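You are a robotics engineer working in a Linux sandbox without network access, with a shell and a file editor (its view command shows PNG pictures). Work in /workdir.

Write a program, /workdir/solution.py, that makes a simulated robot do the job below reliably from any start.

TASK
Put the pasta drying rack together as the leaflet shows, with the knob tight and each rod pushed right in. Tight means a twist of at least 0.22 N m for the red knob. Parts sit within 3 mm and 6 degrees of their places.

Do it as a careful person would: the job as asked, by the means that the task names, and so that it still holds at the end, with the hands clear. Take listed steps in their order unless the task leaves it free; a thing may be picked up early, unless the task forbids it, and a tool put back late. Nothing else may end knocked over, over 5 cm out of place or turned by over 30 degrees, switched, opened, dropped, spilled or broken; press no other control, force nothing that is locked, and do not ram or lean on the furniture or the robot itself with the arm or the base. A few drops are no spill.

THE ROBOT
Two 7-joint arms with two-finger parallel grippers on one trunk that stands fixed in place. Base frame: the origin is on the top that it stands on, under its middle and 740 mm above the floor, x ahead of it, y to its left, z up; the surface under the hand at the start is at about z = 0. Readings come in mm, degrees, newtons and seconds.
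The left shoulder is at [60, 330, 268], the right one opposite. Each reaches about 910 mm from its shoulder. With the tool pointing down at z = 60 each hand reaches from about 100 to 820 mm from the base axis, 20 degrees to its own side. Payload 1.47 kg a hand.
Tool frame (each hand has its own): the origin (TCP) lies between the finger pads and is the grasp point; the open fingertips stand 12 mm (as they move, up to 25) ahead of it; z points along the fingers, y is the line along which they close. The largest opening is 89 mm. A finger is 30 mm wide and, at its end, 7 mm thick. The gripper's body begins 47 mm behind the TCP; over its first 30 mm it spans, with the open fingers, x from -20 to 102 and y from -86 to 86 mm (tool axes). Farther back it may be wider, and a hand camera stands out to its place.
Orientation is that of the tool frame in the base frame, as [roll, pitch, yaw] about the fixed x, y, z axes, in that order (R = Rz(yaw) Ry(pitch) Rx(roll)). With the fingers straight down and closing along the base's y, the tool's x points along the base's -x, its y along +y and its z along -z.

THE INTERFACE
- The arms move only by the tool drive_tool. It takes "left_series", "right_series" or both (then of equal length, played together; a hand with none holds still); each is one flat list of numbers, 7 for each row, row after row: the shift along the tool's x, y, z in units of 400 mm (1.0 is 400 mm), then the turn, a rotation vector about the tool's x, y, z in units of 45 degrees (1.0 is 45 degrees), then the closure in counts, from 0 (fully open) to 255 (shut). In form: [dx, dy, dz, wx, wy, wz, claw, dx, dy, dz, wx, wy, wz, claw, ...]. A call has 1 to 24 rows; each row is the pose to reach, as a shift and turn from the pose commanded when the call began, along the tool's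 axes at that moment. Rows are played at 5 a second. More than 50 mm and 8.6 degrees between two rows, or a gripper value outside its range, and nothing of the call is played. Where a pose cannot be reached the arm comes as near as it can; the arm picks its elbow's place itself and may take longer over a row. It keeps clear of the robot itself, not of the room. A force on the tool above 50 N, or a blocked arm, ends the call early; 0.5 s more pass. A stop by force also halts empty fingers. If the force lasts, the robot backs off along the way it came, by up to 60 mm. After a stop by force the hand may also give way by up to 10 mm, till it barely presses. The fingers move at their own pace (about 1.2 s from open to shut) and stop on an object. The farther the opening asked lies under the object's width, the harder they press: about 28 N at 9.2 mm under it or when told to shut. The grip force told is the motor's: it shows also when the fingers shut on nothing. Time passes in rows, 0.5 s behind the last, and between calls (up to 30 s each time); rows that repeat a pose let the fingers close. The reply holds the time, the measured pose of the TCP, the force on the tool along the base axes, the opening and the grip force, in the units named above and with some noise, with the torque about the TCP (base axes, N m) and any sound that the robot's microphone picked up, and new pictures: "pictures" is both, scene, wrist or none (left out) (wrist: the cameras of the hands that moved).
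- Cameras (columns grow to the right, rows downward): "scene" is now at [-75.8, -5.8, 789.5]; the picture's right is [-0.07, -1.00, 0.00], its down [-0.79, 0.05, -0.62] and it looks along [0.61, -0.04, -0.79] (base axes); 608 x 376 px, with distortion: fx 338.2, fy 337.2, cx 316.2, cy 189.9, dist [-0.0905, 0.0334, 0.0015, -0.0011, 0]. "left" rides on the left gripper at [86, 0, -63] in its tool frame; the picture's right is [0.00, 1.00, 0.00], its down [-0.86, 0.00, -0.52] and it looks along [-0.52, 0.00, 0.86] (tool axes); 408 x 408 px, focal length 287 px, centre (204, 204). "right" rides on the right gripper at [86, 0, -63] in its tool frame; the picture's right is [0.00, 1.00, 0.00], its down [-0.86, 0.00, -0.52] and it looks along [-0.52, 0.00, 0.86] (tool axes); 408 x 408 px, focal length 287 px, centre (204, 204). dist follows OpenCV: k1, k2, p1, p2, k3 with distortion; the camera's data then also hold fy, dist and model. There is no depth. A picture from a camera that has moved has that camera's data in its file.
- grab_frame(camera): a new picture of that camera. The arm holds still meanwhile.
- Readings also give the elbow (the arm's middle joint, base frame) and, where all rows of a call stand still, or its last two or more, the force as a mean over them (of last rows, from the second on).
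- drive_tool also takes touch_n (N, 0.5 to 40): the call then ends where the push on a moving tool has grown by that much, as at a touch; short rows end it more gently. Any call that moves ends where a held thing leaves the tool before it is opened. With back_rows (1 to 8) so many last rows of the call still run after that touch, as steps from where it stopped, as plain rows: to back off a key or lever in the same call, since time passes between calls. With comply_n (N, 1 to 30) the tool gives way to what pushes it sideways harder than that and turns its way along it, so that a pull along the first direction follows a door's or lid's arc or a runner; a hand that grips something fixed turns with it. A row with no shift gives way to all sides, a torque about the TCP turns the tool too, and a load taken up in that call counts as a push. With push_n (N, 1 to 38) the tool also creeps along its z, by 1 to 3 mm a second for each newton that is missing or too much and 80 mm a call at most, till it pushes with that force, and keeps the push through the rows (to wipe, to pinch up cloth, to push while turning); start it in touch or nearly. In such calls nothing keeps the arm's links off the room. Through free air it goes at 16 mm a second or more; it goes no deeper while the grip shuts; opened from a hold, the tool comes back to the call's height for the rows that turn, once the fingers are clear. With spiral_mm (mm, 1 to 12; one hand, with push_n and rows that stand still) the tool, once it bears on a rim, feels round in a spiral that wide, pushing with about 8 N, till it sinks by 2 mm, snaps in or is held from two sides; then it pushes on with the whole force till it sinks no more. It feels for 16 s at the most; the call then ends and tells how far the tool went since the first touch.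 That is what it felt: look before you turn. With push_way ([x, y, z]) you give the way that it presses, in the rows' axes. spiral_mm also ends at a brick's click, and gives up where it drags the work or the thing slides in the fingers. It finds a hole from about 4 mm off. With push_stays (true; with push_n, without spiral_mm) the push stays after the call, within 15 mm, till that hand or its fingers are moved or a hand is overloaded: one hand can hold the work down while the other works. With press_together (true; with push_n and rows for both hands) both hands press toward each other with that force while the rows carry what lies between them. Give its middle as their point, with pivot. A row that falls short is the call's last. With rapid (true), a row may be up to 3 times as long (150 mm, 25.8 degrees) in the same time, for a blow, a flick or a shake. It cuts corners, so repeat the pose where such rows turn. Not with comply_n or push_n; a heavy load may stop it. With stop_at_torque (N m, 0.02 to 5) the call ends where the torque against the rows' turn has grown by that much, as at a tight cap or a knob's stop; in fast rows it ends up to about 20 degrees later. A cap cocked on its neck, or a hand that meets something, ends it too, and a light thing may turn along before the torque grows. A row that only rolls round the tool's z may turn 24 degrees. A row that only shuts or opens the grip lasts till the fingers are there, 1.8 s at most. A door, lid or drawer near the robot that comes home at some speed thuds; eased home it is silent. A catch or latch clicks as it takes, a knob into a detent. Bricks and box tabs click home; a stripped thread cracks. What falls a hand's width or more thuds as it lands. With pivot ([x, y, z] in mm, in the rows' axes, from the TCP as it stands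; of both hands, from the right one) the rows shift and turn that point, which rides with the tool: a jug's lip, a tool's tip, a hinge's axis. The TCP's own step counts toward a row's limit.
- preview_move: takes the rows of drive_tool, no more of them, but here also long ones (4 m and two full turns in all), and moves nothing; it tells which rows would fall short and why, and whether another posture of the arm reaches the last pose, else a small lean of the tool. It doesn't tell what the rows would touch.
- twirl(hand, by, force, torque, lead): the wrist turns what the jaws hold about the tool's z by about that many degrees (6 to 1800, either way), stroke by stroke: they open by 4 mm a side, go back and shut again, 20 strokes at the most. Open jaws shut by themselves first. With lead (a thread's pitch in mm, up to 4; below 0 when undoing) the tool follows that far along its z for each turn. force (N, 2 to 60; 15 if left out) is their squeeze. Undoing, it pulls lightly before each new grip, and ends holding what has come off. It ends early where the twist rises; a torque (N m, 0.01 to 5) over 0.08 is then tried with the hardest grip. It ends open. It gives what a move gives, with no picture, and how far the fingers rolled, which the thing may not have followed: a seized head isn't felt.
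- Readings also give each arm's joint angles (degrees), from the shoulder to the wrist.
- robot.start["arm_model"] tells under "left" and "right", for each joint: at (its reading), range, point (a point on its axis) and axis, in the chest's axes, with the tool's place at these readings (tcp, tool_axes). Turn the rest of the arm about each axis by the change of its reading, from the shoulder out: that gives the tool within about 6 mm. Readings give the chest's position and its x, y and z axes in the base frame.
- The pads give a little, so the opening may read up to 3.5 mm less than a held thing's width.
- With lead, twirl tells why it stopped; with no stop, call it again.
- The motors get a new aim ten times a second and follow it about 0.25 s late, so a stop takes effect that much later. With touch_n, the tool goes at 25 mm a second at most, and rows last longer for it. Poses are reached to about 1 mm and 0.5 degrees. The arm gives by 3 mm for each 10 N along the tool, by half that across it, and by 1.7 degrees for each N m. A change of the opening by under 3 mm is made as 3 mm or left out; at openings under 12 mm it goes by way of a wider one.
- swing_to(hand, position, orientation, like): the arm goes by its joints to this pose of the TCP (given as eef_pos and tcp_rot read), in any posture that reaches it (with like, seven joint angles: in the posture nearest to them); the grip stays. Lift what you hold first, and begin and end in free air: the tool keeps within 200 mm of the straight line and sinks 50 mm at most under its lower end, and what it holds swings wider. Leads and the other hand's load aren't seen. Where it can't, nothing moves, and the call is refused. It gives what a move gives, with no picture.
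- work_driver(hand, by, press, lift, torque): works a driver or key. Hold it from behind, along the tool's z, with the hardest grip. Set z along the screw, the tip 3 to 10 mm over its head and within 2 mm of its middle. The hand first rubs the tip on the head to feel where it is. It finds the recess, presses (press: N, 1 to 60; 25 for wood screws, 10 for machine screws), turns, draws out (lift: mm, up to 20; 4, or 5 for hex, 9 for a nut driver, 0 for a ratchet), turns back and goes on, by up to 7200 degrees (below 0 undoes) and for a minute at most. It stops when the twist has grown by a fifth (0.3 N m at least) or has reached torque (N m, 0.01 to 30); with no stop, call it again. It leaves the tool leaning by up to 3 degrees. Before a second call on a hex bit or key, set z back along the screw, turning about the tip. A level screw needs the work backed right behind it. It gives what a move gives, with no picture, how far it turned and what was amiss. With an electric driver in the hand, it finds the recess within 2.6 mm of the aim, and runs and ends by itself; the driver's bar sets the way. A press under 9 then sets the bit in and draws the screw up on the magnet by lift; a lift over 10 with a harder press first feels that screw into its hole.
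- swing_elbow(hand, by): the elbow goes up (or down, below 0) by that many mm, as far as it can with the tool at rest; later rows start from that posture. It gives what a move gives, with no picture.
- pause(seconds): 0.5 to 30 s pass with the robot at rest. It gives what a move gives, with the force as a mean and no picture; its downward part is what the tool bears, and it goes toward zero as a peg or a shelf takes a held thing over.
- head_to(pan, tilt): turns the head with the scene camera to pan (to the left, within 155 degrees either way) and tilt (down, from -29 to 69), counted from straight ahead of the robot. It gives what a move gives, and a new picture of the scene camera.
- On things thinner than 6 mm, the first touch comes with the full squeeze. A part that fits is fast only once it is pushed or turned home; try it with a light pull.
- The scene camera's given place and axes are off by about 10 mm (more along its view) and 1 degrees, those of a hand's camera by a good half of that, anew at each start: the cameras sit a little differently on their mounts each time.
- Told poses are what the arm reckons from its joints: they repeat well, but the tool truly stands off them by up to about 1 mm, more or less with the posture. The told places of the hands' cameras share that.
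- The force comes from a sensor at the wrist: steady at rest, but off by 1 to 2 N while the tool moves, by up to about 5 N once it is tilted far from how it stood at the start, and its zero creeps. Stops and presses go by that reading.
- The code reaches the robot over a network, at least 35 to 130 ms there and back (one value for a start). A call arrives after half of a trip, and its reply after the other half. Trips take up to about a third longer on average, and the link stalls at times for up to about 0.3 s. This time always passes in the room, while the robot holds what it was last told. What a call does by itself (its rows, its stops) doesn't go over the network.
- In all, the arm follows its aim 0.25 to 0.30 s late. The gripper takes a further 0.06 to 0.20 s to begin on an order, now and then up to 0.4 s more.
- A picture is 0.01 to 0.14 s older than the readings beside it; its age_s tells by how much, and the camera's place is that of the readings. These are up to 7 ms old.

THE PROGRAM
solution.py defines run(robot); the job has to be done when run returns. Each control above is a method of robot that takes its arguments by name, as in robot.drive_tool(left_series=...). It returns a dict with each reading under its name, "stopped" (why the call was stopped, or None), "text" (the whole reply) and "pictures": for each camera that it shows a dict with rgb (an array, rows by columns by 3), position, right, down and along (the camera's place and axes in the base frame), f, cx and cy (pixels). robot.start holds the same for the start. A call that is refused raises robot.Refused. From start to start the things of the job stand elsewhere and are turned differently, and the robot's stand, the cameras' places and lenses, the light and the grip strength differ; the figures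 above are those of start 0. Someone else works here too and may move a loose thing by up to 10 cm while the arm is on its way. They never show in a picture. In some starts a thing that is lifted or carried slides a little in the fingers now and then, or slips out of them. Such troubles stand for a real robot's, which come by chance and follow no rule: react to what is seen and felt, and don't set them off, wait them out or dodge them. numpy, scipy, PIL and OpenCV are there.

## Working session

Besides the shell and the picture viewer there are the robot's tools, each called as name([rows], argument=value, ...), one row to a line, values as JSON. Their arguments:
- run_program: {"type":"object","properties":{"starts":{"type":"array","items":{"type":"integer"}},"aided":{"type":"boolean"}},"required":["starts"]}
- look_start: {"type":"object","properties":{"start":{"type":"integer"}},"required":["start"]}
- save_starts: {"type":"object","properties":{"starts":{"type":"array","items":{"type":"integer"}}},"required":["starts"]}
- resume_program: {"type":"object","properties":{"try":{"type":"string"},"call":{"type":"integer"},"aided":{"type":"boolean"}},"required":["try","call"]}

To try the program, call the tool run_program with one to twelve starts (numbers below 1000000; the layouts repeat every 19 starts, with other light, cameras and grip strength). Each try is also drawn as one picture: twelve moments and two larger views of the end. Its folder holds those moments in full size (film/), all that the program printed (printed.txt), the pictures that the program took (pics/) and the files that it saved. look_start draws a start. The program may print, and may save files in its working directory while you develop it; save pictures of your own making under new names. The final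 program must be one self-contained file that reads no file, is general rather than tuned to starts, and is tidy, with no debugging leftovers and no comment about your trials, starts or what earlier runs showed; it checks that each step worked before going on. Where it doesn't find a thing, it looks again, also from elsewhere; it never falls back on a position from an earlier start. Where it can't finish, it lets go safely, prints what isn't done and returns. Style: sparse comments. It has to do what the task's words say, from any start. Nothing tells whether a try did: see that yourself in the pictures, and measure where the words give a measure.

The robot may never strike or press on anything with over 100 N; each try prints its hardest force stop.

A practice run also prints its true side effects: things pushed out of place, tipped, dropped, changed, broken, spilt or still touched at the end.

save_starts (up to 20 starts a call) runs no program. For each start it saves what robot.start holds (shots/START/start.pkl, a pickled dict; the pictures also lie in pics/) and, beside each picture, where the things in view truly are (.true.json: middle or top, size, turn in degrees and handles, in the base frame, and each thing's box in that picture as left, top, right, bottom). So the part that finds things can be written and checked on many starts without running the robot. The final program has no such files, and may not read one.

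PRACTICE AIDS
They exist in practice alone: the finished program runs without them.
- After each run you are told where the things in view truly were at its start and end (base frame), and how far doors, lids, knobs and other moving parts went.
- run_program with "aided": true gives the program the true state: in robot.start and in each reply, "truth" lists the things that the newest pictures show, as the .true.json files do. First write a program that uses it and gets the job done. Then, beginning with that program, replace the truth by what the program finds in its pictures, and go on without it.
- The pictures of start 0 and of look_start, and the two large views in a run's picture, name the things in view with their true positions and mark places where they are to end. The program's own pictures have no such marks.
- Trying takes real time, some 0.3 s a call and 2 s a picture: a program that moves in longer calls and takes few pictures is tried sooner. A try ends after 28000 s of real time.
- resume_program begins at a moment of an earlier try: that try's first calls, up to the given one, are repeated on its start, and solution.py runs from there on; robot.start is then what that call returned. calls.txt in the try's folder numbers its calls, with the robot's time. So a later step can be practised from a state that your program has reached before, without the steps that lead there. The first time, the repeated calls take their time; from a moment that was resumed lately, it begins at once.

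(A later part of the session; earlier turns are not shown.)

```bash
cd /workdir; cat src/j_build.py src/z_run.py
```

```text
# ---------------------------------------------------------------- the leaflet's steps

# Heights over the seat: where the part is clear of the rack, where its hole or tenon engages, where it is let go
# and up to where it counts as on. The play is how far it may sit off its seat.
Fit = namedtuple('Fit', 'part base seat clear entry drop proud play')
LOOSE, CLAMPED = (0.35, 0.35, 0.3, 0.2, 0.2, 2.5), (0.15, 0.15, 0.15, 0.05, 0.05, 0.5)
STACK = [
    Fit('arched foot', 'notched foot', turn(EZ, 90), 12, 12, 0, 2.5, (0.5, 0.5, 0.2, 0.1, 0.1, 1)),
    Fit('post', 'arched foot', shift(z=1), 23, 23, 0, 2.5, (0.4, 0.4, 0.3, 0.4, 0.4, 1.5)),
    Fit('pale hub', 'post', shift(z=160), 107.5, 91.3, 12, 2.5, LOOSE),
    Fit('collar', 'post', shift(z=198), 69.5, 53.3, 2, 2.5, LOOSE),
    Fit('dark hub', 'post', shift(z=214), 53.5, 37.3, 0, 2.5, LOOSE),
    Fit('washer', 'post', shift(z=252), 15.5, 15.5, 3.5, 2.5, LOOSE),
    Fit('knob', 'post', shift(z=254.5), 13, 13, 5, 9.5, (0.3, 0.3, 4, 0.5, 0.5, 3))]
# Where the rods belong, opposite ones in turn.
BORES = [(hub, turn(EZ, first + 90 * k) @ shift(HUB_R - BORE_DEPTH + ROD_HALF, 0, BORE_Z) @ turn(EY, 90))
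         for hub, first in FIRST_BORE.items() for k in (0, 2, 1, 3)]
# A rod has play in its bore: it droops, and may stand askew or proud.
PIVOT = shift(z=-65)
DROOP = PIVOT @ turn(EY, 2.1) @ inv(PIVOT)
NEAR_BORE, IN_BORE = (1.5, 1.5, 3, 2.5, 1, 0.01), (0.4, 0.3, 3, 1.0, 0.5, 0.01)
PROUD, ASKEW = 2.0, 0.7
# The knob is spun down till it takes the first twist; a last turn goes on to the second, or till the fingers slip.
TWIST, FIRM = 0.3, 0.45


def off_seat(rod):
    """How far a rod's middle stands from its seat: down, sideways and out."""
    return (inv(rod.seat) @ rod.place)[:3, 3]


class Builder(Handler):
    """Puts the rack together."""

    def __init__(self, robot):
        super().__init__(robot)
        self.done, self.filled = set(), {}

    def either_arm(self, part):
        return [(arm, part) for arm in self.arms.values()]

    def choose_site(self):
        """Where on the table the crossed feet have most room, near the middle of both arms' reach."""
        foot = self.parts['notched foot']
        things = [b for b in self.bodies if b is not foot and b not in self.trays]
        points = np.concatenate([apply(b.T, b.shape.skin) for b in things])
        tree = cKDTree(points[points[:, 2] < 60, :2])
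        rim = np.array([(x, y, 0) for x in np.linspace(-110, 110, 9) for y in (-22, 0, 22)])
        rim = np.r_[rim, apply(turn(EZ, 90), rim)]
        centres = apply(self.leaflet.T, [(x, y, 0) for x in range(160, 280, 6) for y in range(-240, 240, 3)]) * [1, 1, 0]
        best = []
        for yaw in range(0, 90, 3):
            points = centres[:, None] + apply(turn(EZ, yaw), rim)
            free = tree.query(points[..., :2], distance_upper_bound=60)[0] - 15
            for tray in self.trays:
                free = np.minimum(free, (np.abs(apply(inv(tray.T), points)[..., :2]) - TRAY_HALF).max(-1))
            cost = 8 * np.exp(-free.min(1) / 6) + np.linalg.norm(centres - (475, 30, 0), axis=1) / 60
            best.append((cost.min(), upright(*centres[cost.argmin()], yaw)))
        note('site', min(best, key=lambda b: b[0])[1][:2, 3], heading(min(best, key=lambda b: b[0])[1][:3, 0]), min(b[0] for b in best))  #DEV
        return min(best, key=lambda b: b[0])[1]

    def set_foot(self):
        foot, site = self.parts['notched foot'], self.choose_site()
        places = [site @ spin for spin in spins(4)]
        arm = self.take(self.either_arm(foot), places, 45 * EZ)
        self.put_down(arm, places)
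        foot.T = upright(*foot.T[:2, 3], 0, heading(foot.T[:3, 0]))
        score = locate([self.look(arm.hand)], foot, (2, 2, 0.5, 0.05, 0.05, 2), self.bodies, tries=600)
        note(f' foot {score:.2f}', foot.T[:3, 3])  #DEV
        if score < 0.5:
            raise self.lose(foot)
        foot.seat, foot.play = np.eye(4), (1.5, 1.5, 0.3, 0.05, 0.05, 1)

    def sits(self, step):
        part = self.parts[step.part]
        off = inv(self.parts[step.base].T @ step.seat) @ part.T
        return not part.hand and np.hypot(*off[:2, 3]) < 2.5 and abs(off[2, 3]) < step.proud and lean(off) < 4

    def lower_on(self, step):
        """Sets a part on its base from above."""
        part, base = self.parts[step.part], self.parts[step.base]
        seats = [step.seat @ twin for twin in part.twins]
        arm = self.take(self.either_arm(part), [shift(z=step.drop) @ base.T @ s for s in seats], (step.clear + 40 - step.drop) * EZ)
        k, track = self.bring(arm, [base.T @ s for s in seats], (step.clear + 40, step.clear + 6, step.drop))

        def lifted(height):
            return shift(z=height) @ base.T @ seats[k] @ turn(EZ, twist)

        def height():
            return (part.at(self.tools) - lifted(0))[2, 3]

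        def sinks():
            for _ in range(3):
                arm.slide((step.drop - 1.5 - height()) * EZ, 2.5, touch_n=4)
                note(' down', bool(self.state['stopped']), gap(part.at(self.tools), lifted(0)), arm.force)  #DEV
                if height() < step.drop + 5.5:
                    return True
            if height() < step.entry - 20:
                return True
            arm.slide((step.clear + 6 - height()) * EZ, 5)
            return False

        mouth, aide, earlier = apply(base.T @ step.seat, (0, 0, step.entry + 5)), arm.other, []
        blur = self.watch(aide, mouth, track)
        for twist in (0, 2.5, -2.5):
            if twist or blur > 0.35:
                earlier = [self.look(aide.hand)]
                self.watch(aide, mouth, track, also=[aide.T])
            self.line_up(arm, lambda: lifted(step.clear + 6), earlier)
            if self.feel_in(arm, lifted(step.entry), (0, 0, 0), min(6, step.entry - step.drop - 4.5), 0.6, 3, 6) and sinks():
                break
        else:
            raise Failed(f'the {part.name} does not go on')
        arm.let_go()
        if step.part != 'knob':
            part.T = lifted(0)
        if self.measure(self.both(arm), {part: (1, 1, 3, 2, 2, 3)})[part].share < 0.36:
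            raise self.lose(part)

    def fit_part(self, number):
        step = STACK[number]
        part, base = self.parts[step.part], self.parts[step.base]
        part.aim = base, step.seat, step.clear
        if not self.sits(step):
            self.lower_on(step)
        note(' off', gap(inv(base.T @ step.seat) @ part.T, np.eye(4)))  #DEV
        if not self.sits(step):
            raise self.lose(part)
        part.mount(base, min((step.seat @ twin for twin in part.twins), key=lambda s: apart(base.T @ s, part.T)[1]))
        part.play = step.play

    def tighten(self):
        """One hand holds the pale hub while the other screws the knob down."""
        knob, post = self.parts['knob'], self.parts['post']
        arm = min(self.arms.values(), key=lambda a: a.distance(knob) + 100 * (a.hand == 'left'))

        def tools():
            return [post.T @ shift(z=knob.place[2, 3]) @ pinch((0, 0, 20), yaw, 0, 9, 34, 46).T for yaw in range(0, 360, 20)]

        arm.open_to(56)
        options = arm.postures([[T @ shift(z=-HOVER), T] for T in tools()], np.zeros(18), arm.room(skip=self.rack, other=[]), 5, 0.3)
        options.sort(key=lambda option: option[0] + abs(option[2][0][6]) / 40)
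        k, _, helps = self.team_up(arm, options, SIDE_HOLDS, [g.cost for g in SIDE_HOLDS], [self.parts['pale hub']], range(0, 360, 30))
        self.take_hold(arm.other, helps, SIDE_HOLDS, self.look(arm.hand))
        self.measure(self.both(arm))
        if arm.drive(tools()[k], 5, touch_n=4):
            arm.let_go()
            raise Failed('the knob could not be gripped')
        arm.settle(tools()[k], EZ)
        arm.open_to(46)
        for _ in range(8):
            stopped = self.call('twirl', hand=arm.hand, by=900, force=15, torque=TWIST, lead=1.0)['stopped'] or ''
            note(' twirl', stopped, self.state.get('fingers rolled'), f'{(arm.T - tools()[k])[2, 3]:.1f}', arm.width, arm.force)  #DEV
            if 'rose to the torque' in stopped:
                arm.open_to(0)
                arm.drive(arm.T @ turn(EZ, 66), turn_step=3, stop_at_torque=FIRM)
                note(' firm', self.state['stopped'], arm.read('ft_torque'), arm.read('finger_force'))  #DEV
                break
        arm.let_go()
        views, knob.place = self.both(arm), knob.seat
        locate(views, knob, knob.play, self.bodies)
        self.measure(views)
        note(' knob', gap(knob.place, knob.seat))  #DEV
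        arm.other.let_go(-HOVER * arm.other.T[:3, 2])
        if 'rose to the torque' not in stopped or (knob.place - knob.seat)[2, 3] > 3:
            raise Failed('the knob does not get tight')
        knob.play = LOOSE

    def fix_stack(self):
        """Measures how the hubs ended up turned. The tight knob now keeps all that is on the post in place."""
        views = self.find_rack()
        for name in FIRST_BORE:
            locate(views, self.parts[name], (0.3, 0.3, 0.3, 0.2, 0.2, 4), self.bodies, [(0.5, 0.1)] * len(views), 300)
            note(f' {name}', gap(self.parts[name].place, self.parts[name].seat))  #DEV
        self.measure(views)
        for part in self.rack[2:]:
            part.seat = part.place
        for part in self.rack[3:]:
            part.play = CLAMPED

    def rod_choices(self):
        """The arm that is nearer to the rods leaves the other those it can reach. Either may take one that has fallen."""
        loose = [rod for rod in self.rods if rod.seat is None]
        far = max(self.arms.values(), key=lambda a: a.distance(loose[0]))
        loose.sort(key=far.distance)
        fallen = [choice for rod in loose if rod.origin is not None for choice in self.either_arm(rod)]
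        return list(dict.fromkeys([(far, loose[0]), (far.other, loose[-1]), *fallen]))

    def insert(self, hub, bore):
        """One hand holds the rack by its top while the other slides a rod into the bore."""
        post, seats, out = self.parts['post'], [bore @ spin for spin in spins(12)], (hub.T @ bore)[:3, 2]
        arm = self.take(self.rod_choices(), [hub.T @ s for s in seats], 55 * out)
        rod, aide, mouth = arm.load, arm.other, apply(hub.T @ bore, (0, 0, -50))
        rod.aim = hub, bore @ DROOP, BORE_DEPTH - 6
        tools = [hub.T @ s @ inv(rod.T) for s in seats]
        routes = [[shift(*55 * out) @ T, shift(*28 * out) @ T, T, T @ shift(z=-50)] for T in tools]
        options = arm.postures(routes, [1.5 * (1 + T[2, 2]) for T in tools], arm.room(gripper_balls(24, 10), other=[]), 5, 0.3)
        if not options:
            raise self.put_back(arm)
        costs = [g.cost for g in TOP_HOLDS] + 2 * np.log(self.blurs(aide, [post.T @ g.T for g in TOP_HOLDS], options[0][2], mouth, out))
        k, track, helps = self.team_up(arm, options, TOP_HOLDS, costs, [*self.rack, *self.filled.values(), rod])
        self.watch(aide, mouth, track, out, [post.T @ TOP_HOLDS[helps[0][1]].T])
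        views = self.both(arm)
        self.check_load(arm, views)
        self.measure(views, {rod: IN_HAND})
        self.take_hold(aide, helps, TOP_HOLDS, views[1])

        def drawn(length):
            return hub.T @ seats[k] @ shift(z=length)

        def proud():
            return (inv(drawn(0)) @ rod.at(self.tools))[2, 3]

        def sinks():
            for push in (4, 8, 12):
                stopped = arm.slide(-(max(proud(), 0) + 9) * out, 1.4, touch_n=push)
                felt = proud()  #DEV
                self.measure(self.both(arm), {rod: IN_HAND})
                note(f' in {bool(stopped)} felt {felt:.1f}', apply(inv(drawn(0)) @ rod.at(self.tools), (0, 0, -ROD_HALF)) + ROD_HALF * EZ, arm.force)  #DEV
                if stopped and proud() < 2:
                    return True
            if proud() < BORE_DEPTH / 3:
                return True
            arm.slide((BORE_DEPTH + 10 - proud()) * out, 5)
            return False

        for _ in range(3):
            self.line_up(arm, lambda: drawn(BORE_DEPTH + 7), views[1:])
            if self.feel_in(arm, drawn(BORE_DEPTH), (0, 0, -ROD_HALF), 12, 1.3, 6, 3) and sinks():
                break
        else:
            raise Failed('a rod does not go in')
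        place = bore @ DROOP @ shift(z=max(proud(), 0))
        arm.drive(hub.T @ bore @ DROOP @ inv(hub.T @ bore) @ arm.T, 1.5, touch_n=3)
        note(' drooped', bool(self.state['stopped']), arm.force)  #DEV
        arm.let_go()
        rod.T = hub.T @ place
        score = locate(self.both(arm), rod, (2, 2, 1.5, 1, 1, 1.5), self.bodies, [(1, 0.15)] * 2, 600)
        note(f' rod {score:.2f}')  #DEV
        aide.let_go()
        if score < 0.4:
            raise self.lose(rod)
        return rod

    def fit_rod(self, number):
        hub, bore = self.parts[BORES[number][0]], BORES[number][1]
        tips = {rod: apply(inv(hub.T @ bore) @ rod.T, (0, 0, -ROD_HALF)) + ROD_HALF * EZ for rod in self.rods if not rod.hand}
        rod = next((r for r, tip in tips.items() if np.hypot(*tip[:2]) < 4 and abs(tip[2]) < BORE_DEPTH - 4), None) or self.insert(hub, bore)
        rod.mount(hub, bore @ DROOP, PIVOT)
        note(' sits', gap(inv(bore) @ rod.place, np.eye(4)))  #DEV
        self.filled[number] = rod

    def pressing(self, rod):
        """The way out along a rod, the slant of the push, and tool poses with the edge of the shut fingers at its end.

        Pushed straight, a drooping rod wedges; so the push also carries its end towards the bore's axis."""
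        bore, end = rod.base.T @ rod.seat @ inv(DROOP), apply(rod.T, ROD_HALF * EZ)
        out = unit(bore[:3, 2] * [1, 1, 0])
        slant = out + np.cross(out, np.cross(end - bore[:3, 3], out)) / 12
        poses = [shift(*end) @ turn(out, roll) @ grip(15 * out, heading(out) + side, 0, 14, 0, 0).T
                 for side in (0, 180) for roll in (0, 25, -25)]
        return out, slant, poses

    def press_home(self, pair):
        """Both hands push two opposite rods to the bottom of their bores at once."""
        arms, ends, outs, ways = list(self.arms.values()), {}, {}, {}

        def options(arm, rod, other):
            out, slant, poses = self.pressing(rod)
            routes = [[shift(*(20 * out + 45 * EZ)) @ T, shift(*8 * slant) @ T, shift(*-10 * slant) @ T] for T in poses]
            return arm.postures(routes, [0, 1, 1] * 2, arm.room(gripper_balls(0), [rod], other), 5, 0.3)

        def cost(rods):
            return sum(min((option[0] for option in options(arm, rod, [])), default=99) for arm, rod in zip(arms, rods))

        for arm, rod, other in zip(arms, min(pair, pair[::-1], key=cost), ([], None)):
            outs[arm], slant, poses = self.pressing(rod)
            ways[arm] = -(18 + off_seat(rod)[2]) * slant
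            arm.open_to(0)
            choices = options(arm, rod, other)
            if other is not None:
                arm.make_room(choices)
            ends[arm] = shift(*8 * slant) @ poses[arm.follow(choices)[1]]
        if any(arm.drive(ends[arm], 5, touch_n=4) for arm in arms):
            raise Failed('the way to the end of a rod is blocked')
        stopped = self.slide_both(ways, 1.4, touch_n=6)
        span = sum(apply(arm.T, (0, 0, finger_tip(0) - 14)) @ outs[arm] for arm in arms)
        note(f' pressed {bool(stopped)} span {span:.1f}', [a.force for a in arms])  #DEV
        pressed(self, pair, outs)  #DEV
        self.slide_both({arm: 20 * out for arm, out in outs.items()}, 4)
        self.slide_both({arm: 45 * EZ for arm in arms}, 15)
        for arm in arms:
            arm.open_to(OPEN)
        if not stopped or span > 2 * (HUB_R - BORE_DEPTH + 2 * ROD_HALF + 15) + 5:
            raise Failed('two rods do not go right in')

    def straighten(self, rod, views):
        """Closes two fingers round the rod's end, just short of a grip, which swings it into the middle of its play."""
        def tools():
            return [rod.base.T @ rod.seat @ g.T for g in FORKS]

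        routes, fork = [[T @ shift(z=-45), T] for T in tools()], FORKS[0]
        plans = [(arm, arm.postures(routes, [g.cost for g in FORKS], arm.room(gripper_balls(fork.opening), [rod], []), 5, 0.3))
                 for arm in self.arms.values()]
        arm, options = min(plans, key=lambda plan: plan[1][0][0] if plan[1] else np.inf)
        arm.make_room(options)
        arm.open_to(fork.opening)
        k = arm.follow(options)[1]
        self.measure([self.look(arm.hand), *views], dict.fromkeys(self.rods, IN_BORE))
        note(f' straighten {rod.name} {arm.hand} {k}', off_seat(rod))  #DEV
        if not arm.drive(tools()[k], 5, touch_n=3):
            arm.settle(tools()[k], -arm.T[:3, 2])
            arm.open_to(fork.width)
        note('  fork', self.state['stopped'], arm.width, arm.force)  #DEV
        arm.let_go()

    def see_rods(self):
        """Measures the rack and its rods. One that is gone from its bore has to be put in again. Returns the views from above."""
        views, spot = self.find_rack(), apply(self.rack[0].T, (0, 0, 200))
        for arm in self.arms.values():
            views += self.look_at(arm, spot, 290, around(self.ahead - arm.chain.side * 80), (12, 22, 32))
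        self.measure(views)
        for number, rod in self.filled.items():
            if locate(views, rod, NEAR_BORE, self.bodies, [(0.5, 0.1)] * len(views), 1000) < 0.4:
                rod.place, rod.base, rod.seat = rod.T, None, None
                self.done.remove((self.fit_rod, number))
                del self.filled[number]
                raise self.lose(rod)
        self.measure(views, dict.fromkeys(self.rods, IN_BORE))
        note(' final proud', np.array([off_seat(rod)[2] for rod in self.filled.values()]), 'askew', np.array([off_seat(rod)[1] for rod in self.filled.values()]))  #DEV
        true_rods(self, views)  #DEV
        return views[-2:]

    def inspect(self):
        views = self.see_rods()
        for k in range(0, len(BORES), 2):
            pair = self.filled[k], self.filled[k + 1]
            if max(off_seat(rod)[2] for rod in pair) > PROUD:
                self.press_home(pair)
                views = self.see_rods()
        askew = [rod for rod in self.rods if abs(off_seat(rod)[1]) > ASKEW]
        for rod in askew:
            with suppress(Failed):
                self.straighten(rod, views)
        if askew:
            self.see_rods()
        if max(off_seat(rod)[2] for rod in self.rods) > PROUD + 0.7:
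            raise Failed('a rod is not right in')

    def pending(self):
        """The steps that are not done, in the leaflet's order: name, and method with arguments."""
        steps = [('finding the parts', (self.survey,)), ('placing the notched foot', (self.set_foot,))]
        steps += [(f'fitting the {step.part}', (self.fit_part, k)) for k, step in enumerate(STACK)]
        steps += [('tightening the knob', (self.tighten,)), ('finding the bores', (self.fix_stack,))]
        steps += [(f'putting in rod {k + 1}', (self.fit_rod, k)) for k in range(len(BORES))]
        steps.append(('making sure that all rods are right in', (self.inspect,)))
        return [step for step in steps if step[1] not in self.done]

    def build(self):
        """Does the steps in turn. After a mishap it looks round and tries again, a little differently."""
        mishaps, troubled = Counter(), False
        while self.pending():
            name, step = self.pending()[0]
            self.dither = 1.5 * mishaps[name]
            begin(self, name)  #DEV
            try:
                if (self.survey,) in self.done and (troubled or not set(self.parts.values()) <= set(self.bodies)):
                    self.recover()
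                troubled = False
                step[0](*step[1:])
                self.done.add(step)
            except (Failed, self.robot.Refused):
                mishap_note(self)  #DEV
                mishaps[name] += 1
                troubled = True
                if mishaps[name] > 6:
                    raise

    def clear_away(self):
        """Sets down what is still held and takes both hands away from the rack."""
        troubles, self.dither = (Failed, self.robot.Refused), 0.0
        for arm in self.arms.values():
            with suppress(*troubles):
                if not arm.load and arm.claw == 255:
                    arm.let_go()
        for arm in self.arms.values():
            with suppress(*troubles):
                if arm.load:
                    self.put_back(arm)
            with suppress(*troubles):
                if arm.load:
                    arm.slide(-arm.T[2, 3] * EZ, 5, touch_n=3)
                    arm.let_go()
            with suppress(*troubles):
                arm.park()
def run(robot):
    job = Builder(robot)
    job = dev_job(job)  #DEV
    try:
        job.build()
        print('The rack is together, with the knob tight and all eight rods pushed in.')
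    except (Failed, robot.Refused) as reason:
        print(f'Stopped, because {reason}. Not done: {", ".join(name for name, _ in job.pending())}.')
    finally:
        job.clear_away()
```

```bash
cd /workdir; cat src/e_arm.py; cat dev/t_wide.py
```

```text
# ---------------------------------------------------------------- the arms

OPEN = 88.8
HAND_CAMERA = shift(86.2, 0, -63.5) @ turn(EY, -31.2) @ turn(EZ, 90)
HAND_LENS = {'f': 287.0, 'cx': 204, 'cy': 204, 'rgb': np.empty((408, 408, 0))}


def gripper_balls(width, closing_to=None):
    """Balls (x, y, z, radius) in the tool frame. The fingertips advance as they close."""
    tip, balls = finger_tip(width if closing_to is None else closing_to), []
    for k in (1, -1):
        balls += [(x, k * (width / 2 + 3.5), tip - z, 4.5) for x in (-11, -4, 4, 11) for z in (4.5, 12)]
        balls += [(x, k * (width / 2 + 7), tip - z, 8) for x in (-7.5, 7.5) for z in (21, 33)]
        balls += [(0, k * (width / 2 + 14), tip - 52, 17), (0, k * (width / 2 + 20), -68, 22)]
        balls += [(0, k * 18, -69, 22), (11, k * 28, -58, 11), (-11, k * 28, -58, 11), (0, k * 14, -108, 42)]
    camera, back = [(86, 0, -74, 24), (64, 0, -104, 18)], [(-45, 0, -92, 18), (-45, 0, -109, 18), (0, 46, -180, 14)]
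    return np.array(balls + [(0, 0, -69, 22), (0, 0, -145, 42)] + camera + back)


class Arm:
    def __init__(self, cell, hand):
        self.cell, self.hand = cell, hand
        self.chain = Chain(cell.state, hand)
        self.claw, self.trail = 0, []

    def read(self, name):
        return np.array(self.cell.state[f'{self.hand}_{name}'], float)

    @property
    def T(self):
        return pose(Rotation.from_euler('xyz', self.read('tcp_rot'), degrees=True).as_matrix(), self.read('eef_pos'))

    @property
    def q(self):
        return self.read('joint angles')

    @property
    def width(self):
        return float(self.read('width'))

    @property
    def force(self):
        return self.read('contact_force')

    @property
    def other(self):
        return self.cell.arms[HANDS[self.hand == 'left']]

    @property
    def load(self):
        return next((b for b in self.cell.bodies if b.hand == self.hand), None)

    def distance(self, body):
        return np.linalg.norm(body.T[:3, 3] - self.chain.shoulder)

    # -------- room to move

    def balls(self, q, tool=None):
        """Centres (posture, ball, xyz) and radii of the arm and of the balls that its tool carries."""
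        L = self.chain.links(q)
        links = L[:, self.chain.balls[:, 0].astype(int)]
        arm = np.einsum('nkij,kj->nki', links[..., :3, :3], self.chain.balls[:, 1:4]) + links[..., :3, 3]
        tool = gripper_balls(self.width) if tool is None else tool
        T = L[:, 6] @ self.chain.tool
        hand = tool[:, :3] @ T[:, :3, :3].transpose(0, 2, 1) + T[:, None, :3, 3]
        return np.concatenate([arm, hand], 1), np.r_[self.chain.balls[:, 4], tool[:, 3]]

    def laden(self):
        """The balls of the gripper and of what it holds."""
        tool = gripper_balls(self.width)
        if self.load is None:
            return tool
        points = apply(self.load.T, self.load.shape.skin)
        points = points[np.unique(np.round(points / 9), axis=0, return_index=True)[1]]
        return np.r_[tool, np.c_[points, np.full(len(points), 2.0)]]

    def room(self, tool=None, skip=(), other=None, floor=0.0):
        """A function that gives each posture's least distance from the things, the table and the other arm.

        The other arm counts in the postures `other`; by default, as it stands."""
        tools, tool = self.cell.tools, self.laden() if tool is None else tool
        things = [b for b in self.cell.bodies if b.hand != self.hand and b not in skip and not (b.hand and other is not None)]
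        tree = cKDTree(np.concatenate([apply(b.at(tools), b.shape.skin) for b in things] + [FIXTURES]))
        far = np.array([[0, 0, 1e4, 0]])
        for q in [self.other.q] if other is None else other:
            centres, radii = self.other.balls(q, None if self.other.load in skip else self.other.laden())
            far = np.r_[far, np.c_[centres[0], radii]]

        def clearance(q):
            centres, radii = self.balls(q, tool)
            radii[:len(self.chain.balls)] += 10
            free = np.minimum(tree.query(centres, distance_upper_bound=120)[0], centres[..., 2] - floor) - radii
            robot = np.array([(cdist(c, far[:, :3]) - far[:, 3]).min(1) for c in centres]) - radii
            return np.minimum(np.minimum(free, robot - 12).min(1), 50)
        return clearance

    def seeds(self, T):
        chain = self.chain
        aim = -chain.side * heading(T[:3, 3] - 200 * T[:3, 2] - chain.shoulder)
        shapes = [(0, 15, 0), (70, -25, -60), (120, -45, -95), (-25, 35, 30), (25, 30, -35)]
        if self.cell.dither:
            shapes += [(a, -60 if abs(a) > 90 else 30, -a) for a in self.cell.rng.uniform(-175, 175, 8)]
        return np.array([self.q] + [(aim + a, b, c, 105, 0, 70, 0) for a, b, c in shapes])

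    def postures(self, routes, costs, clearance, margin=8.0, travel=1.0):
        """For routes (lists of tool poses) the postures that follow them: (cost, route number, postures), best first."""
        routes = np.array(routes)
        q = np.concatenate([self.seeds(route[0]) for route in routes])
        number = np.repeat(np.arange(len(routes)), len(q) // len(routes))
        q = self.chain.solve(routes[number, 0], q, 14, True)[0]
        track, free = np.zeros((len(q), 0, 7)), np.full(len(q), 50.0)
        for k in range(routes.shape[1]):
            q, good = self.chain.solve(routes[number, k], q, 14)
            good &= self.chain.slack(q) > 7
            if good.any():
                free[good] = np.minimum(free[good], clearance(q[good]))
            good &= free > margin
            track = np.concatenate([track, q[:, None]], 1)[good]
            q, number, free = q[good], number[good], free[good]
            if not good.any():
                return []
        strain = self.chain.strain(track.reshape(-1, 7)).reshape(len(q), -1).max(1)
        costs = costs + self.cell.rng.uniform(0, self.cell.dither, len(routes))
        cost = costs[number] + strain + 6 / (free - margin + 3)
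        wrist = routes[number, 0] @ [0, 0, -200, 1]
        cost += np.maximum(80 - self.chain.side * wrist[:, 1], 0) / 60
        cost += travel * np.linalg.norm((track[:, 0] - self.q) * JOINT_WEIGHT, axis=1) / 150
        return [(cost[k], number[k], track[k]) for k in np.argsort(cost)]

    def path(self, goal, clearance, berth, effort):
        """Postures that lead to the goal by straight swings of the joints, or None. Grows a tree from each end."""
        ends = np.array([self.q, goal])
        end_room = clearance(ends)

        def advance(a, b):
            centres = self.balls(np.linspace(a, b, 5))[0]
            q = np.linspace(a, b, int(np.linalg.norm(np.diff(centres, axis=0), axis=2).sum(0).max() / 10) + 3)
            away = np.linalg.norm((q[:, None] - ends) * JOINT_WEIGHT, axis=2)
            need = np.minimum((end_room - 1.5 + 0.5 * away).min(1), berth)
            for k in range(0, len(q), 16):
                blocked = clearance(q[k:k + 16]) < need[k:k + 16]
                if blocked.any():
                    return q[max(k + blocked.argmax() - 3, 0)]
            return b

        rng, hints = np.random.default_rng(effort), [goal]
        for back, up in ((0, 80), (0, 160), (100, 40), (80, 240)):
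            for q, T in zip(ends, self.chain.tcp(ends)):
                raised, good = self.chain.solve(shift(*(back * unit((self.chain.shoulder - T[:3, 3]) * [1, 1, 0]) + up * EZ)) @ T, q)
                hints += list(raised[good])
        hints += self.trail[:-9:-1]
        trees = [[[ends[0]]], [[ends[1]]]]
        for n in range(effort):
            tips = np.array([way[-1] for tree in trees for way in tree])
            target = hints[n // 2] if n < 2 * len(hints) else tips[rng.integers(len(tips))] + rng.normal(size=7) * rng.uniform(5, 40)
            target = np.clip(target, self.chain.low + 5, self.chain.high - 5)
            for tree in trees[::(-1) ** n]:
                way = min(tree, key=lambda w: np.linalg.norm((w[-1] - target) * JOINT_WEIGHT))
                target = advance(way[-1], target)
                tree.append(way + [target])
            if np.array_equal(trees[0][-1][-1], trees[1][-1][-1]):
                way, short = trees[0][-1] + trees[1][-1][::-1], []
                while len(way) > 1:
                    way = way[next(k for k in range(len(way) - 1, 0, -1) if k == 1 or np.array_equal(advance(way[0], way[k]), way[k])):]
                    short.append(way[0])
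                return short
        return None

    # -------- moving

    def check_hold(self):
        part = self.load
        if part and abs(self.width - part.held_width + 1.5) > 4:
            part.T, part.hand = part.at(self.cell.tools), None
            raise self.cell.lose(part)

    def act(self, name, **arguments):
        """Makes a move. Returns why it stopped short, if it did."""
        stopped = self.cell.call(name, **arguments)['stopped']
        self.check_hold()
        return stopped

    def swing(self, goal):
        """One straight swing of the joints, halved where the tool would stray too far for a single call."""
        places = self.chain.tcp(np.linspace(self.q, goal, 9))[:, :3, 3]
        stray = np.linalg.norm(places - np.linspace(places[0], places[-1], 9), axis=1).max()
        if stray > 130 or places[:, 2].min() < min(places[0, 2], places[-1, 2]) - 30:
            self.swing((self.q + goal) / 2)
            return self.swing(goal)
        self.trail.append(self.q)
        T = self.chain.tcp(goal)[0]
        angles = Rotation.from_matrix(T[:3, :3]).as_euler('xyz', degrees=True)
        stopped = self.act('swing_to', hand=self.hand, position=T[:3, 3].tolist(), orientation=angles.tolist(), like=goal.tolist())
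        if stopped:
            raise Failed(f'the {self.hand} arm was stopped: {stopped}')

    def back_off(self):
        """Draws the tool straight out of a narrow place, by the way that leaves it most room."""
        clearance, T = self.room(floor=TRAY_Z), self.T
        now = clearance(self.q[None])[0]
        if now > 22:
            return
        ways = [unit(EZ * up - T[:3, 2] * back) * length for length in (40, 80, 120) for up, back in ((1, 0), (1, 1), (0, 1))]
        q, good = self.chain.solve(np.array([shift(*(s * way)) @ T for way in ways for s in np.linspace(0.1, 1, 10)]), np.tile(self.q, (90, 1)))
        free = np.where(good, clearance(q), -99).reshape(len(ways), -1)
        worth = np.minimum(free[:, -1], 26) + 4 * np.minimum(free.min(1) - now + 1, 0) - np.linalg.norm(ways, axis=1) / 100
        if worth.max() > now:
            self.drive(shift(*ways[worth.argmax()]) @ T, 15)

    def edge_towards(self, goal):
        """Where a swing is refused: drives the tool a third of that way, as far as the arm stays clear."""
        clearance = self.room(floor=TRAY_Z)
        need = min(clearance(self.q[None])[0] - 1.5, 22)
        for T in self.chain.tcp(np.linspace(self.q, goal, 19)[1:7]):
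            q, good = self.chain.solve(T, self.q)
            if not good[0] or self.chain.slack(q)[0] < 7 or clearance(q)[0] < need or self.drive(T):
                break

    def detour(self, goal):
        """A toll for the length and the height of the way to the goal."""
        way = self.path(goal, self.room(floor=TRAY_Z), 22, 70)
        if way is None:
            return 12
        places = self.chain.tcp(np.concatenate([np.linspace(a, b, 8) for a, b in zip([self.q, *way], way)]))[:, :3, 3]
        return np.linalg.norm(np.diff(places, axis=0), axis=1) @ places[1:, 2] / 60000

    def follow(self, options):
        """Swings to the start of the best option that there is a way to. Returns that option."""
        if options:
            self.back_off()
        if self.load:
            options = sorted(options[:5], key=lambda option: option[0] + self.detour(option[2][0])) + options[5:]
        for option, *search in [(o, 22, 70) for o in options[:4]] + [(o, 13, 500) for o in options[:1] + options[4:21:8]]:
            way = self.path(option[2][0], self.room(floor=TRAY_Z), *search)
            if way is not None:
                try:
                    for q in way:
                        self.swing(q)
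                    return option
                except self.cell.robot.Refused:
                    self.edge_towards(q)
        raise Failed(f'the {self.hand} arm finds no way')

    def go(self, poses, costs, margin=20.0, other=None):
        """Swings to the best of these tool poses."""
        return self.follow(self.postures([[T] for T in poses], costs, self.room(other=other), margin))

    def park(self):
        places = [self.chain.shoulder + (x, self.chain.side * y, z) for x, y, z in ((340, 90, 130), (380, 0, 200), (300, 170, 100))]
        if min(np.linalg.norm(self.T[:3, 3] - p) for p in places) > 20:
            poses = [from_above(*p, yaw) for p in places for yaw in range(0, 360, 45)]
            self.go(poses, np.arange(len(poses)) // 8)

    def make_room(self, options, tool=None):
        """Parks the other arm if it stands near the best option's postures."""
        if options and self.room(tool, self.cell.bodies, floor=-100)(options[0][2]).min() < 30:
            self.other.park()

    def row(self, goal):
        d = gap(inv(self.T) @ goal, np.eye(4))
        return np.r_[d[:3] / 400, d[3:] / 45]

    def series(self, rows):
        return {f'{self.hand}_series': [float(v) for row in rows for v in (*row, self.claw)]}

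    def play(self, rows, **options):
        return self.act('drive_tool', **self.series(rows), **options)

    def drive(self, goal, step=25.0, turn_step=7.0, **options):
        """Moves the tool straight to the goal."""
        for _ in range(12):
            distance, angle = apart(goal, self.T)
            n = int(max(distance / step, angle / turn_step)) + 1
            stopped = self.play(np.linspace(0, self.row(goal), n + 1)[1:25], **options)
            if stopped or n <= 24:
                return stopped
        return 'it does not get there'

    def slide(self, way, step=25.0, **options):
        return self.drive(shift(*way) @ self.T, step, **options)

    def slide_clear(self, ways):
        """Slides the tool along one of the ways as far as it is clear. Earlier ways are preferred."""
        clearance = self.room(floor=TRAY_Z)
        need, q, steps = min(clearance(self.q[None])[0] - 1.5, 14), np.tile(self.q, (len(ways), 1)), np.zeros(len(ways))
        for k in range(25):
            q, good = self.chain.solve(np.array([shift(*way * (k + 1) / 25) @ self.T for way in ways]), q)
            steps += (steps == k) & good & (self.chain.slack(q) > 10) & (clearance(q) > need)
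        best = (steps - 3 * np.arange(len(ways))).argmax()
        self.slide(ways[best] * steps[best] / 25)

    def settle(self, goal, back, point=(0, 0, 0), within=0.3):
        """Brings a point of the tool exactly to its place at the goal.

        The arm ignores steps under a millimetre, so each try comes in afresh from the side `back`."""
        if apart(goal, self.T)[0] > 15 or apart(goal, self.T)[1] > 4:
            self.drive(goal, 12, 4)
        for _ in range(5):
            miss = apply(goal, point) - apply(self.T, point)
            if np.linalg.norm(np.cross(miss, back)) < within and abs(miss @ back) < 1 and apart(goal, self.T)[1] < 0.6:
                break
            self.play([self.row(shift(*3 * back) @ goal), self.row(goal)])

    def open_to(self, width):
        self.claw = int(round(np.clip(255 * (1 - width / OPEN), 0, 255)))
        self.play(np.zeros((2, 6)))

    def let_go(self, way=None):
        """Opens the fingers a little and draws them away, by default straight back."""
        part = self.load
        if part:
            part.T, part.hand = part.at(self.cell.tools), None
        self.open_to(self.width + 14)
        self.slide(-50 * self.T[:3, 2] if way is None else way, 10, touch_n=8)


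JOINT_WEIGHT = np.array([1.0, 1.3, 0.8, 1.0, 0.6, 0.6, 0.35])
# In plan: the head's mast, and a fence before the wall and the sideboard at the table's right end.
FENCE = [(x, y) for x in (-60, 0, 60) for y in (-50, 50)] + [
    p for ends in (((-300, -430), (-70, -430)), ((-30, -470), (-30, -690)), ((-30, -690), (420, -690))) for p in np.linspace(*ends, 14)]
FIXTURES = np.array([(x, y, z) for x, y in FENCE for z in range(0, 900, 30)], float)


class Cell:
    """The robot, its last readings and what is known of the things. Dither varies the arms' choices on a retry."""

    def __init__(self, robot):
        self.robot, self.state, self.bodies = robot, dict(robot.start), []
        self.arms = {hand: Arm(self, hand) for hand in HANDS}
        self.mounts = {hand: HAND_CAMERA for hand in HANDS}
        self.rng, self.dither = np.random.default_rng(0), 0.0

    def call(self, name, **arguments):
        reply = getattr(self.robot, name)(**arguments)
        self.state.update(reply)
        return reply

    @property
    def tools(self):
        return {hand: arm.T for hand, arm in self.arms.items()}

    def lose(self, part):
        """Notes that the part has to be looked for, and gives the exception that says so."""
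        self.bodies.remove(part)
        return Failed(f'the {part.name} is not where it should be')

    def slide_both(self, ways, step, **options):
        """Shifts both tools at once (arm: way)."""
        n = min(int(max(np.linalg.norm(way) for way in ways.values()) / step) + 1, 24)
        for arm, way in ways.items():
            options.update(arm.series(np.linspace(0, arm.row(shift(*way) @ arm.T), n + 1)[1:]))
        return self.call('drive_tool', **options)['stopped']

    def screens(self, hand, tools, links=True):
        """What of the robot may hide things from this hand's camera: fingers, and balls for the rest."""
        balls = []
        for arm in self.arms.values():
            if arm.hand != hand:
                gripper = gripper_balls(arm.width)
                centres, radii = arm.balls(arm.q, gripper[:0])
                balls += list(np.c_[centres[0], radii]) * links
                balls += [ball for ball in np.c_[apply(tools[arm.hand], gripper[:, :3]), gripper[:, 3]] if ball[3] > 17.5]
        return [(finger_shape(arm.width), tools[arm.hand]) for arm in self.arms.values()], balls

    def view(self, picture, hand=None):
        if hand:
            camera = self.tools[hand] @ self.mounts[hand]
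        else:
            axes = Rotation.from_matrix(np.column_stack([picture[k] for k in ('right', 'down', 'along')]))
            camera = pose(axes.as_matrix(), picture['position'])
        return View(picture, camera, hand, self.tools, *self.screens(hand, self.tools))

    def look(self, camera):
        picture = self.call('grab_frame', camera=camera)['pictures'][camera]
        return self.view(picture, camera if camera in HANDS else None)


def gaze(target, distance, azimuth, tilt, roll=0.0):
    """The tool pose whose camera looks at the target, heading along azimuth and tilted up from straight down."""
    camera = shift(*target) @ turn(EZ, azimuth) @ turn(EY, 180 - tilt) @ turn(EZ, 90 + roll) @ shift(z=-distance)
    return camera @ inv(HAND_CAMERA)


def from_above(x, y, z, yaw):
    """The tool pointing down, its camera looking towards the heading yaw."""
    return upright(x, y, z, yaw) @ turn(EY, 180)


from dry import *
import importlib.util, lib
ns = {}
for f in sorted(glob.glob('/workdir/src/[a-c]_*.py')): exec(open(f).read(), ns)
for k in ('locate', 'fit', 'support', 'hunt'): setattr(lib, k, ns[k])
lib.note = print
def case(run, cp, numbers):
    d = f'/workdir/runs/{run}'; job = job_from(f'{d}/{cp}'); job.layout = 0
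    cell, vs = load(d, numbers)
    rec = vs[-1].rec; job.state.update(rec['state'])
    for name, T, hand in vs[0].rec['bodies']:
        b = job.parts.get(name)
        if b is not None:
            b.hand = hand
            if hand: b.origin = b.origin if b.origin is not None and b.origin[2, 3] < 40 else b.T; b.T = T; b.held_width = 10
            elif b.base is None: b.T = T
    arm = next(a for a in job.arms.values() if a.load); part = arm.load
    job.robot = Dry(job); ns['note'] = print
    for a in job.arms.values(): a.claw = 255 if a.width < 36 else 0
    t0 = time.process_time(); keep = job.put_back
    def put_back(arm):
        mosaic([paint(v, [part], job.bodies, sc=1) for v in vs], 2, f'/tmp/w_{run[-2:]}_{numbers[0]}.png')
        print('search took', time.process_time() - t0); job.see_load = lambda *a: 0.8
        e = keep(arm); print('put back', part.T[:3, 3], 'origin', part.origin[:3, 3], 'tool z', arm.T[:3, 2], 'calls', job.robot.n); return e
    job.put_back = put_back
    try: job.check_load(arm, vs); print('kept')
    except Failed as e: print('Failed', e)
if __name__ == '__main__':
    case('047_start68', 'cp_14.pkl', [136, 137])
    case('043_start59', 'cp_17.pkl', [199, 200])
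    case('043_start59', 'cp_17.pkl', [202, 203])
```

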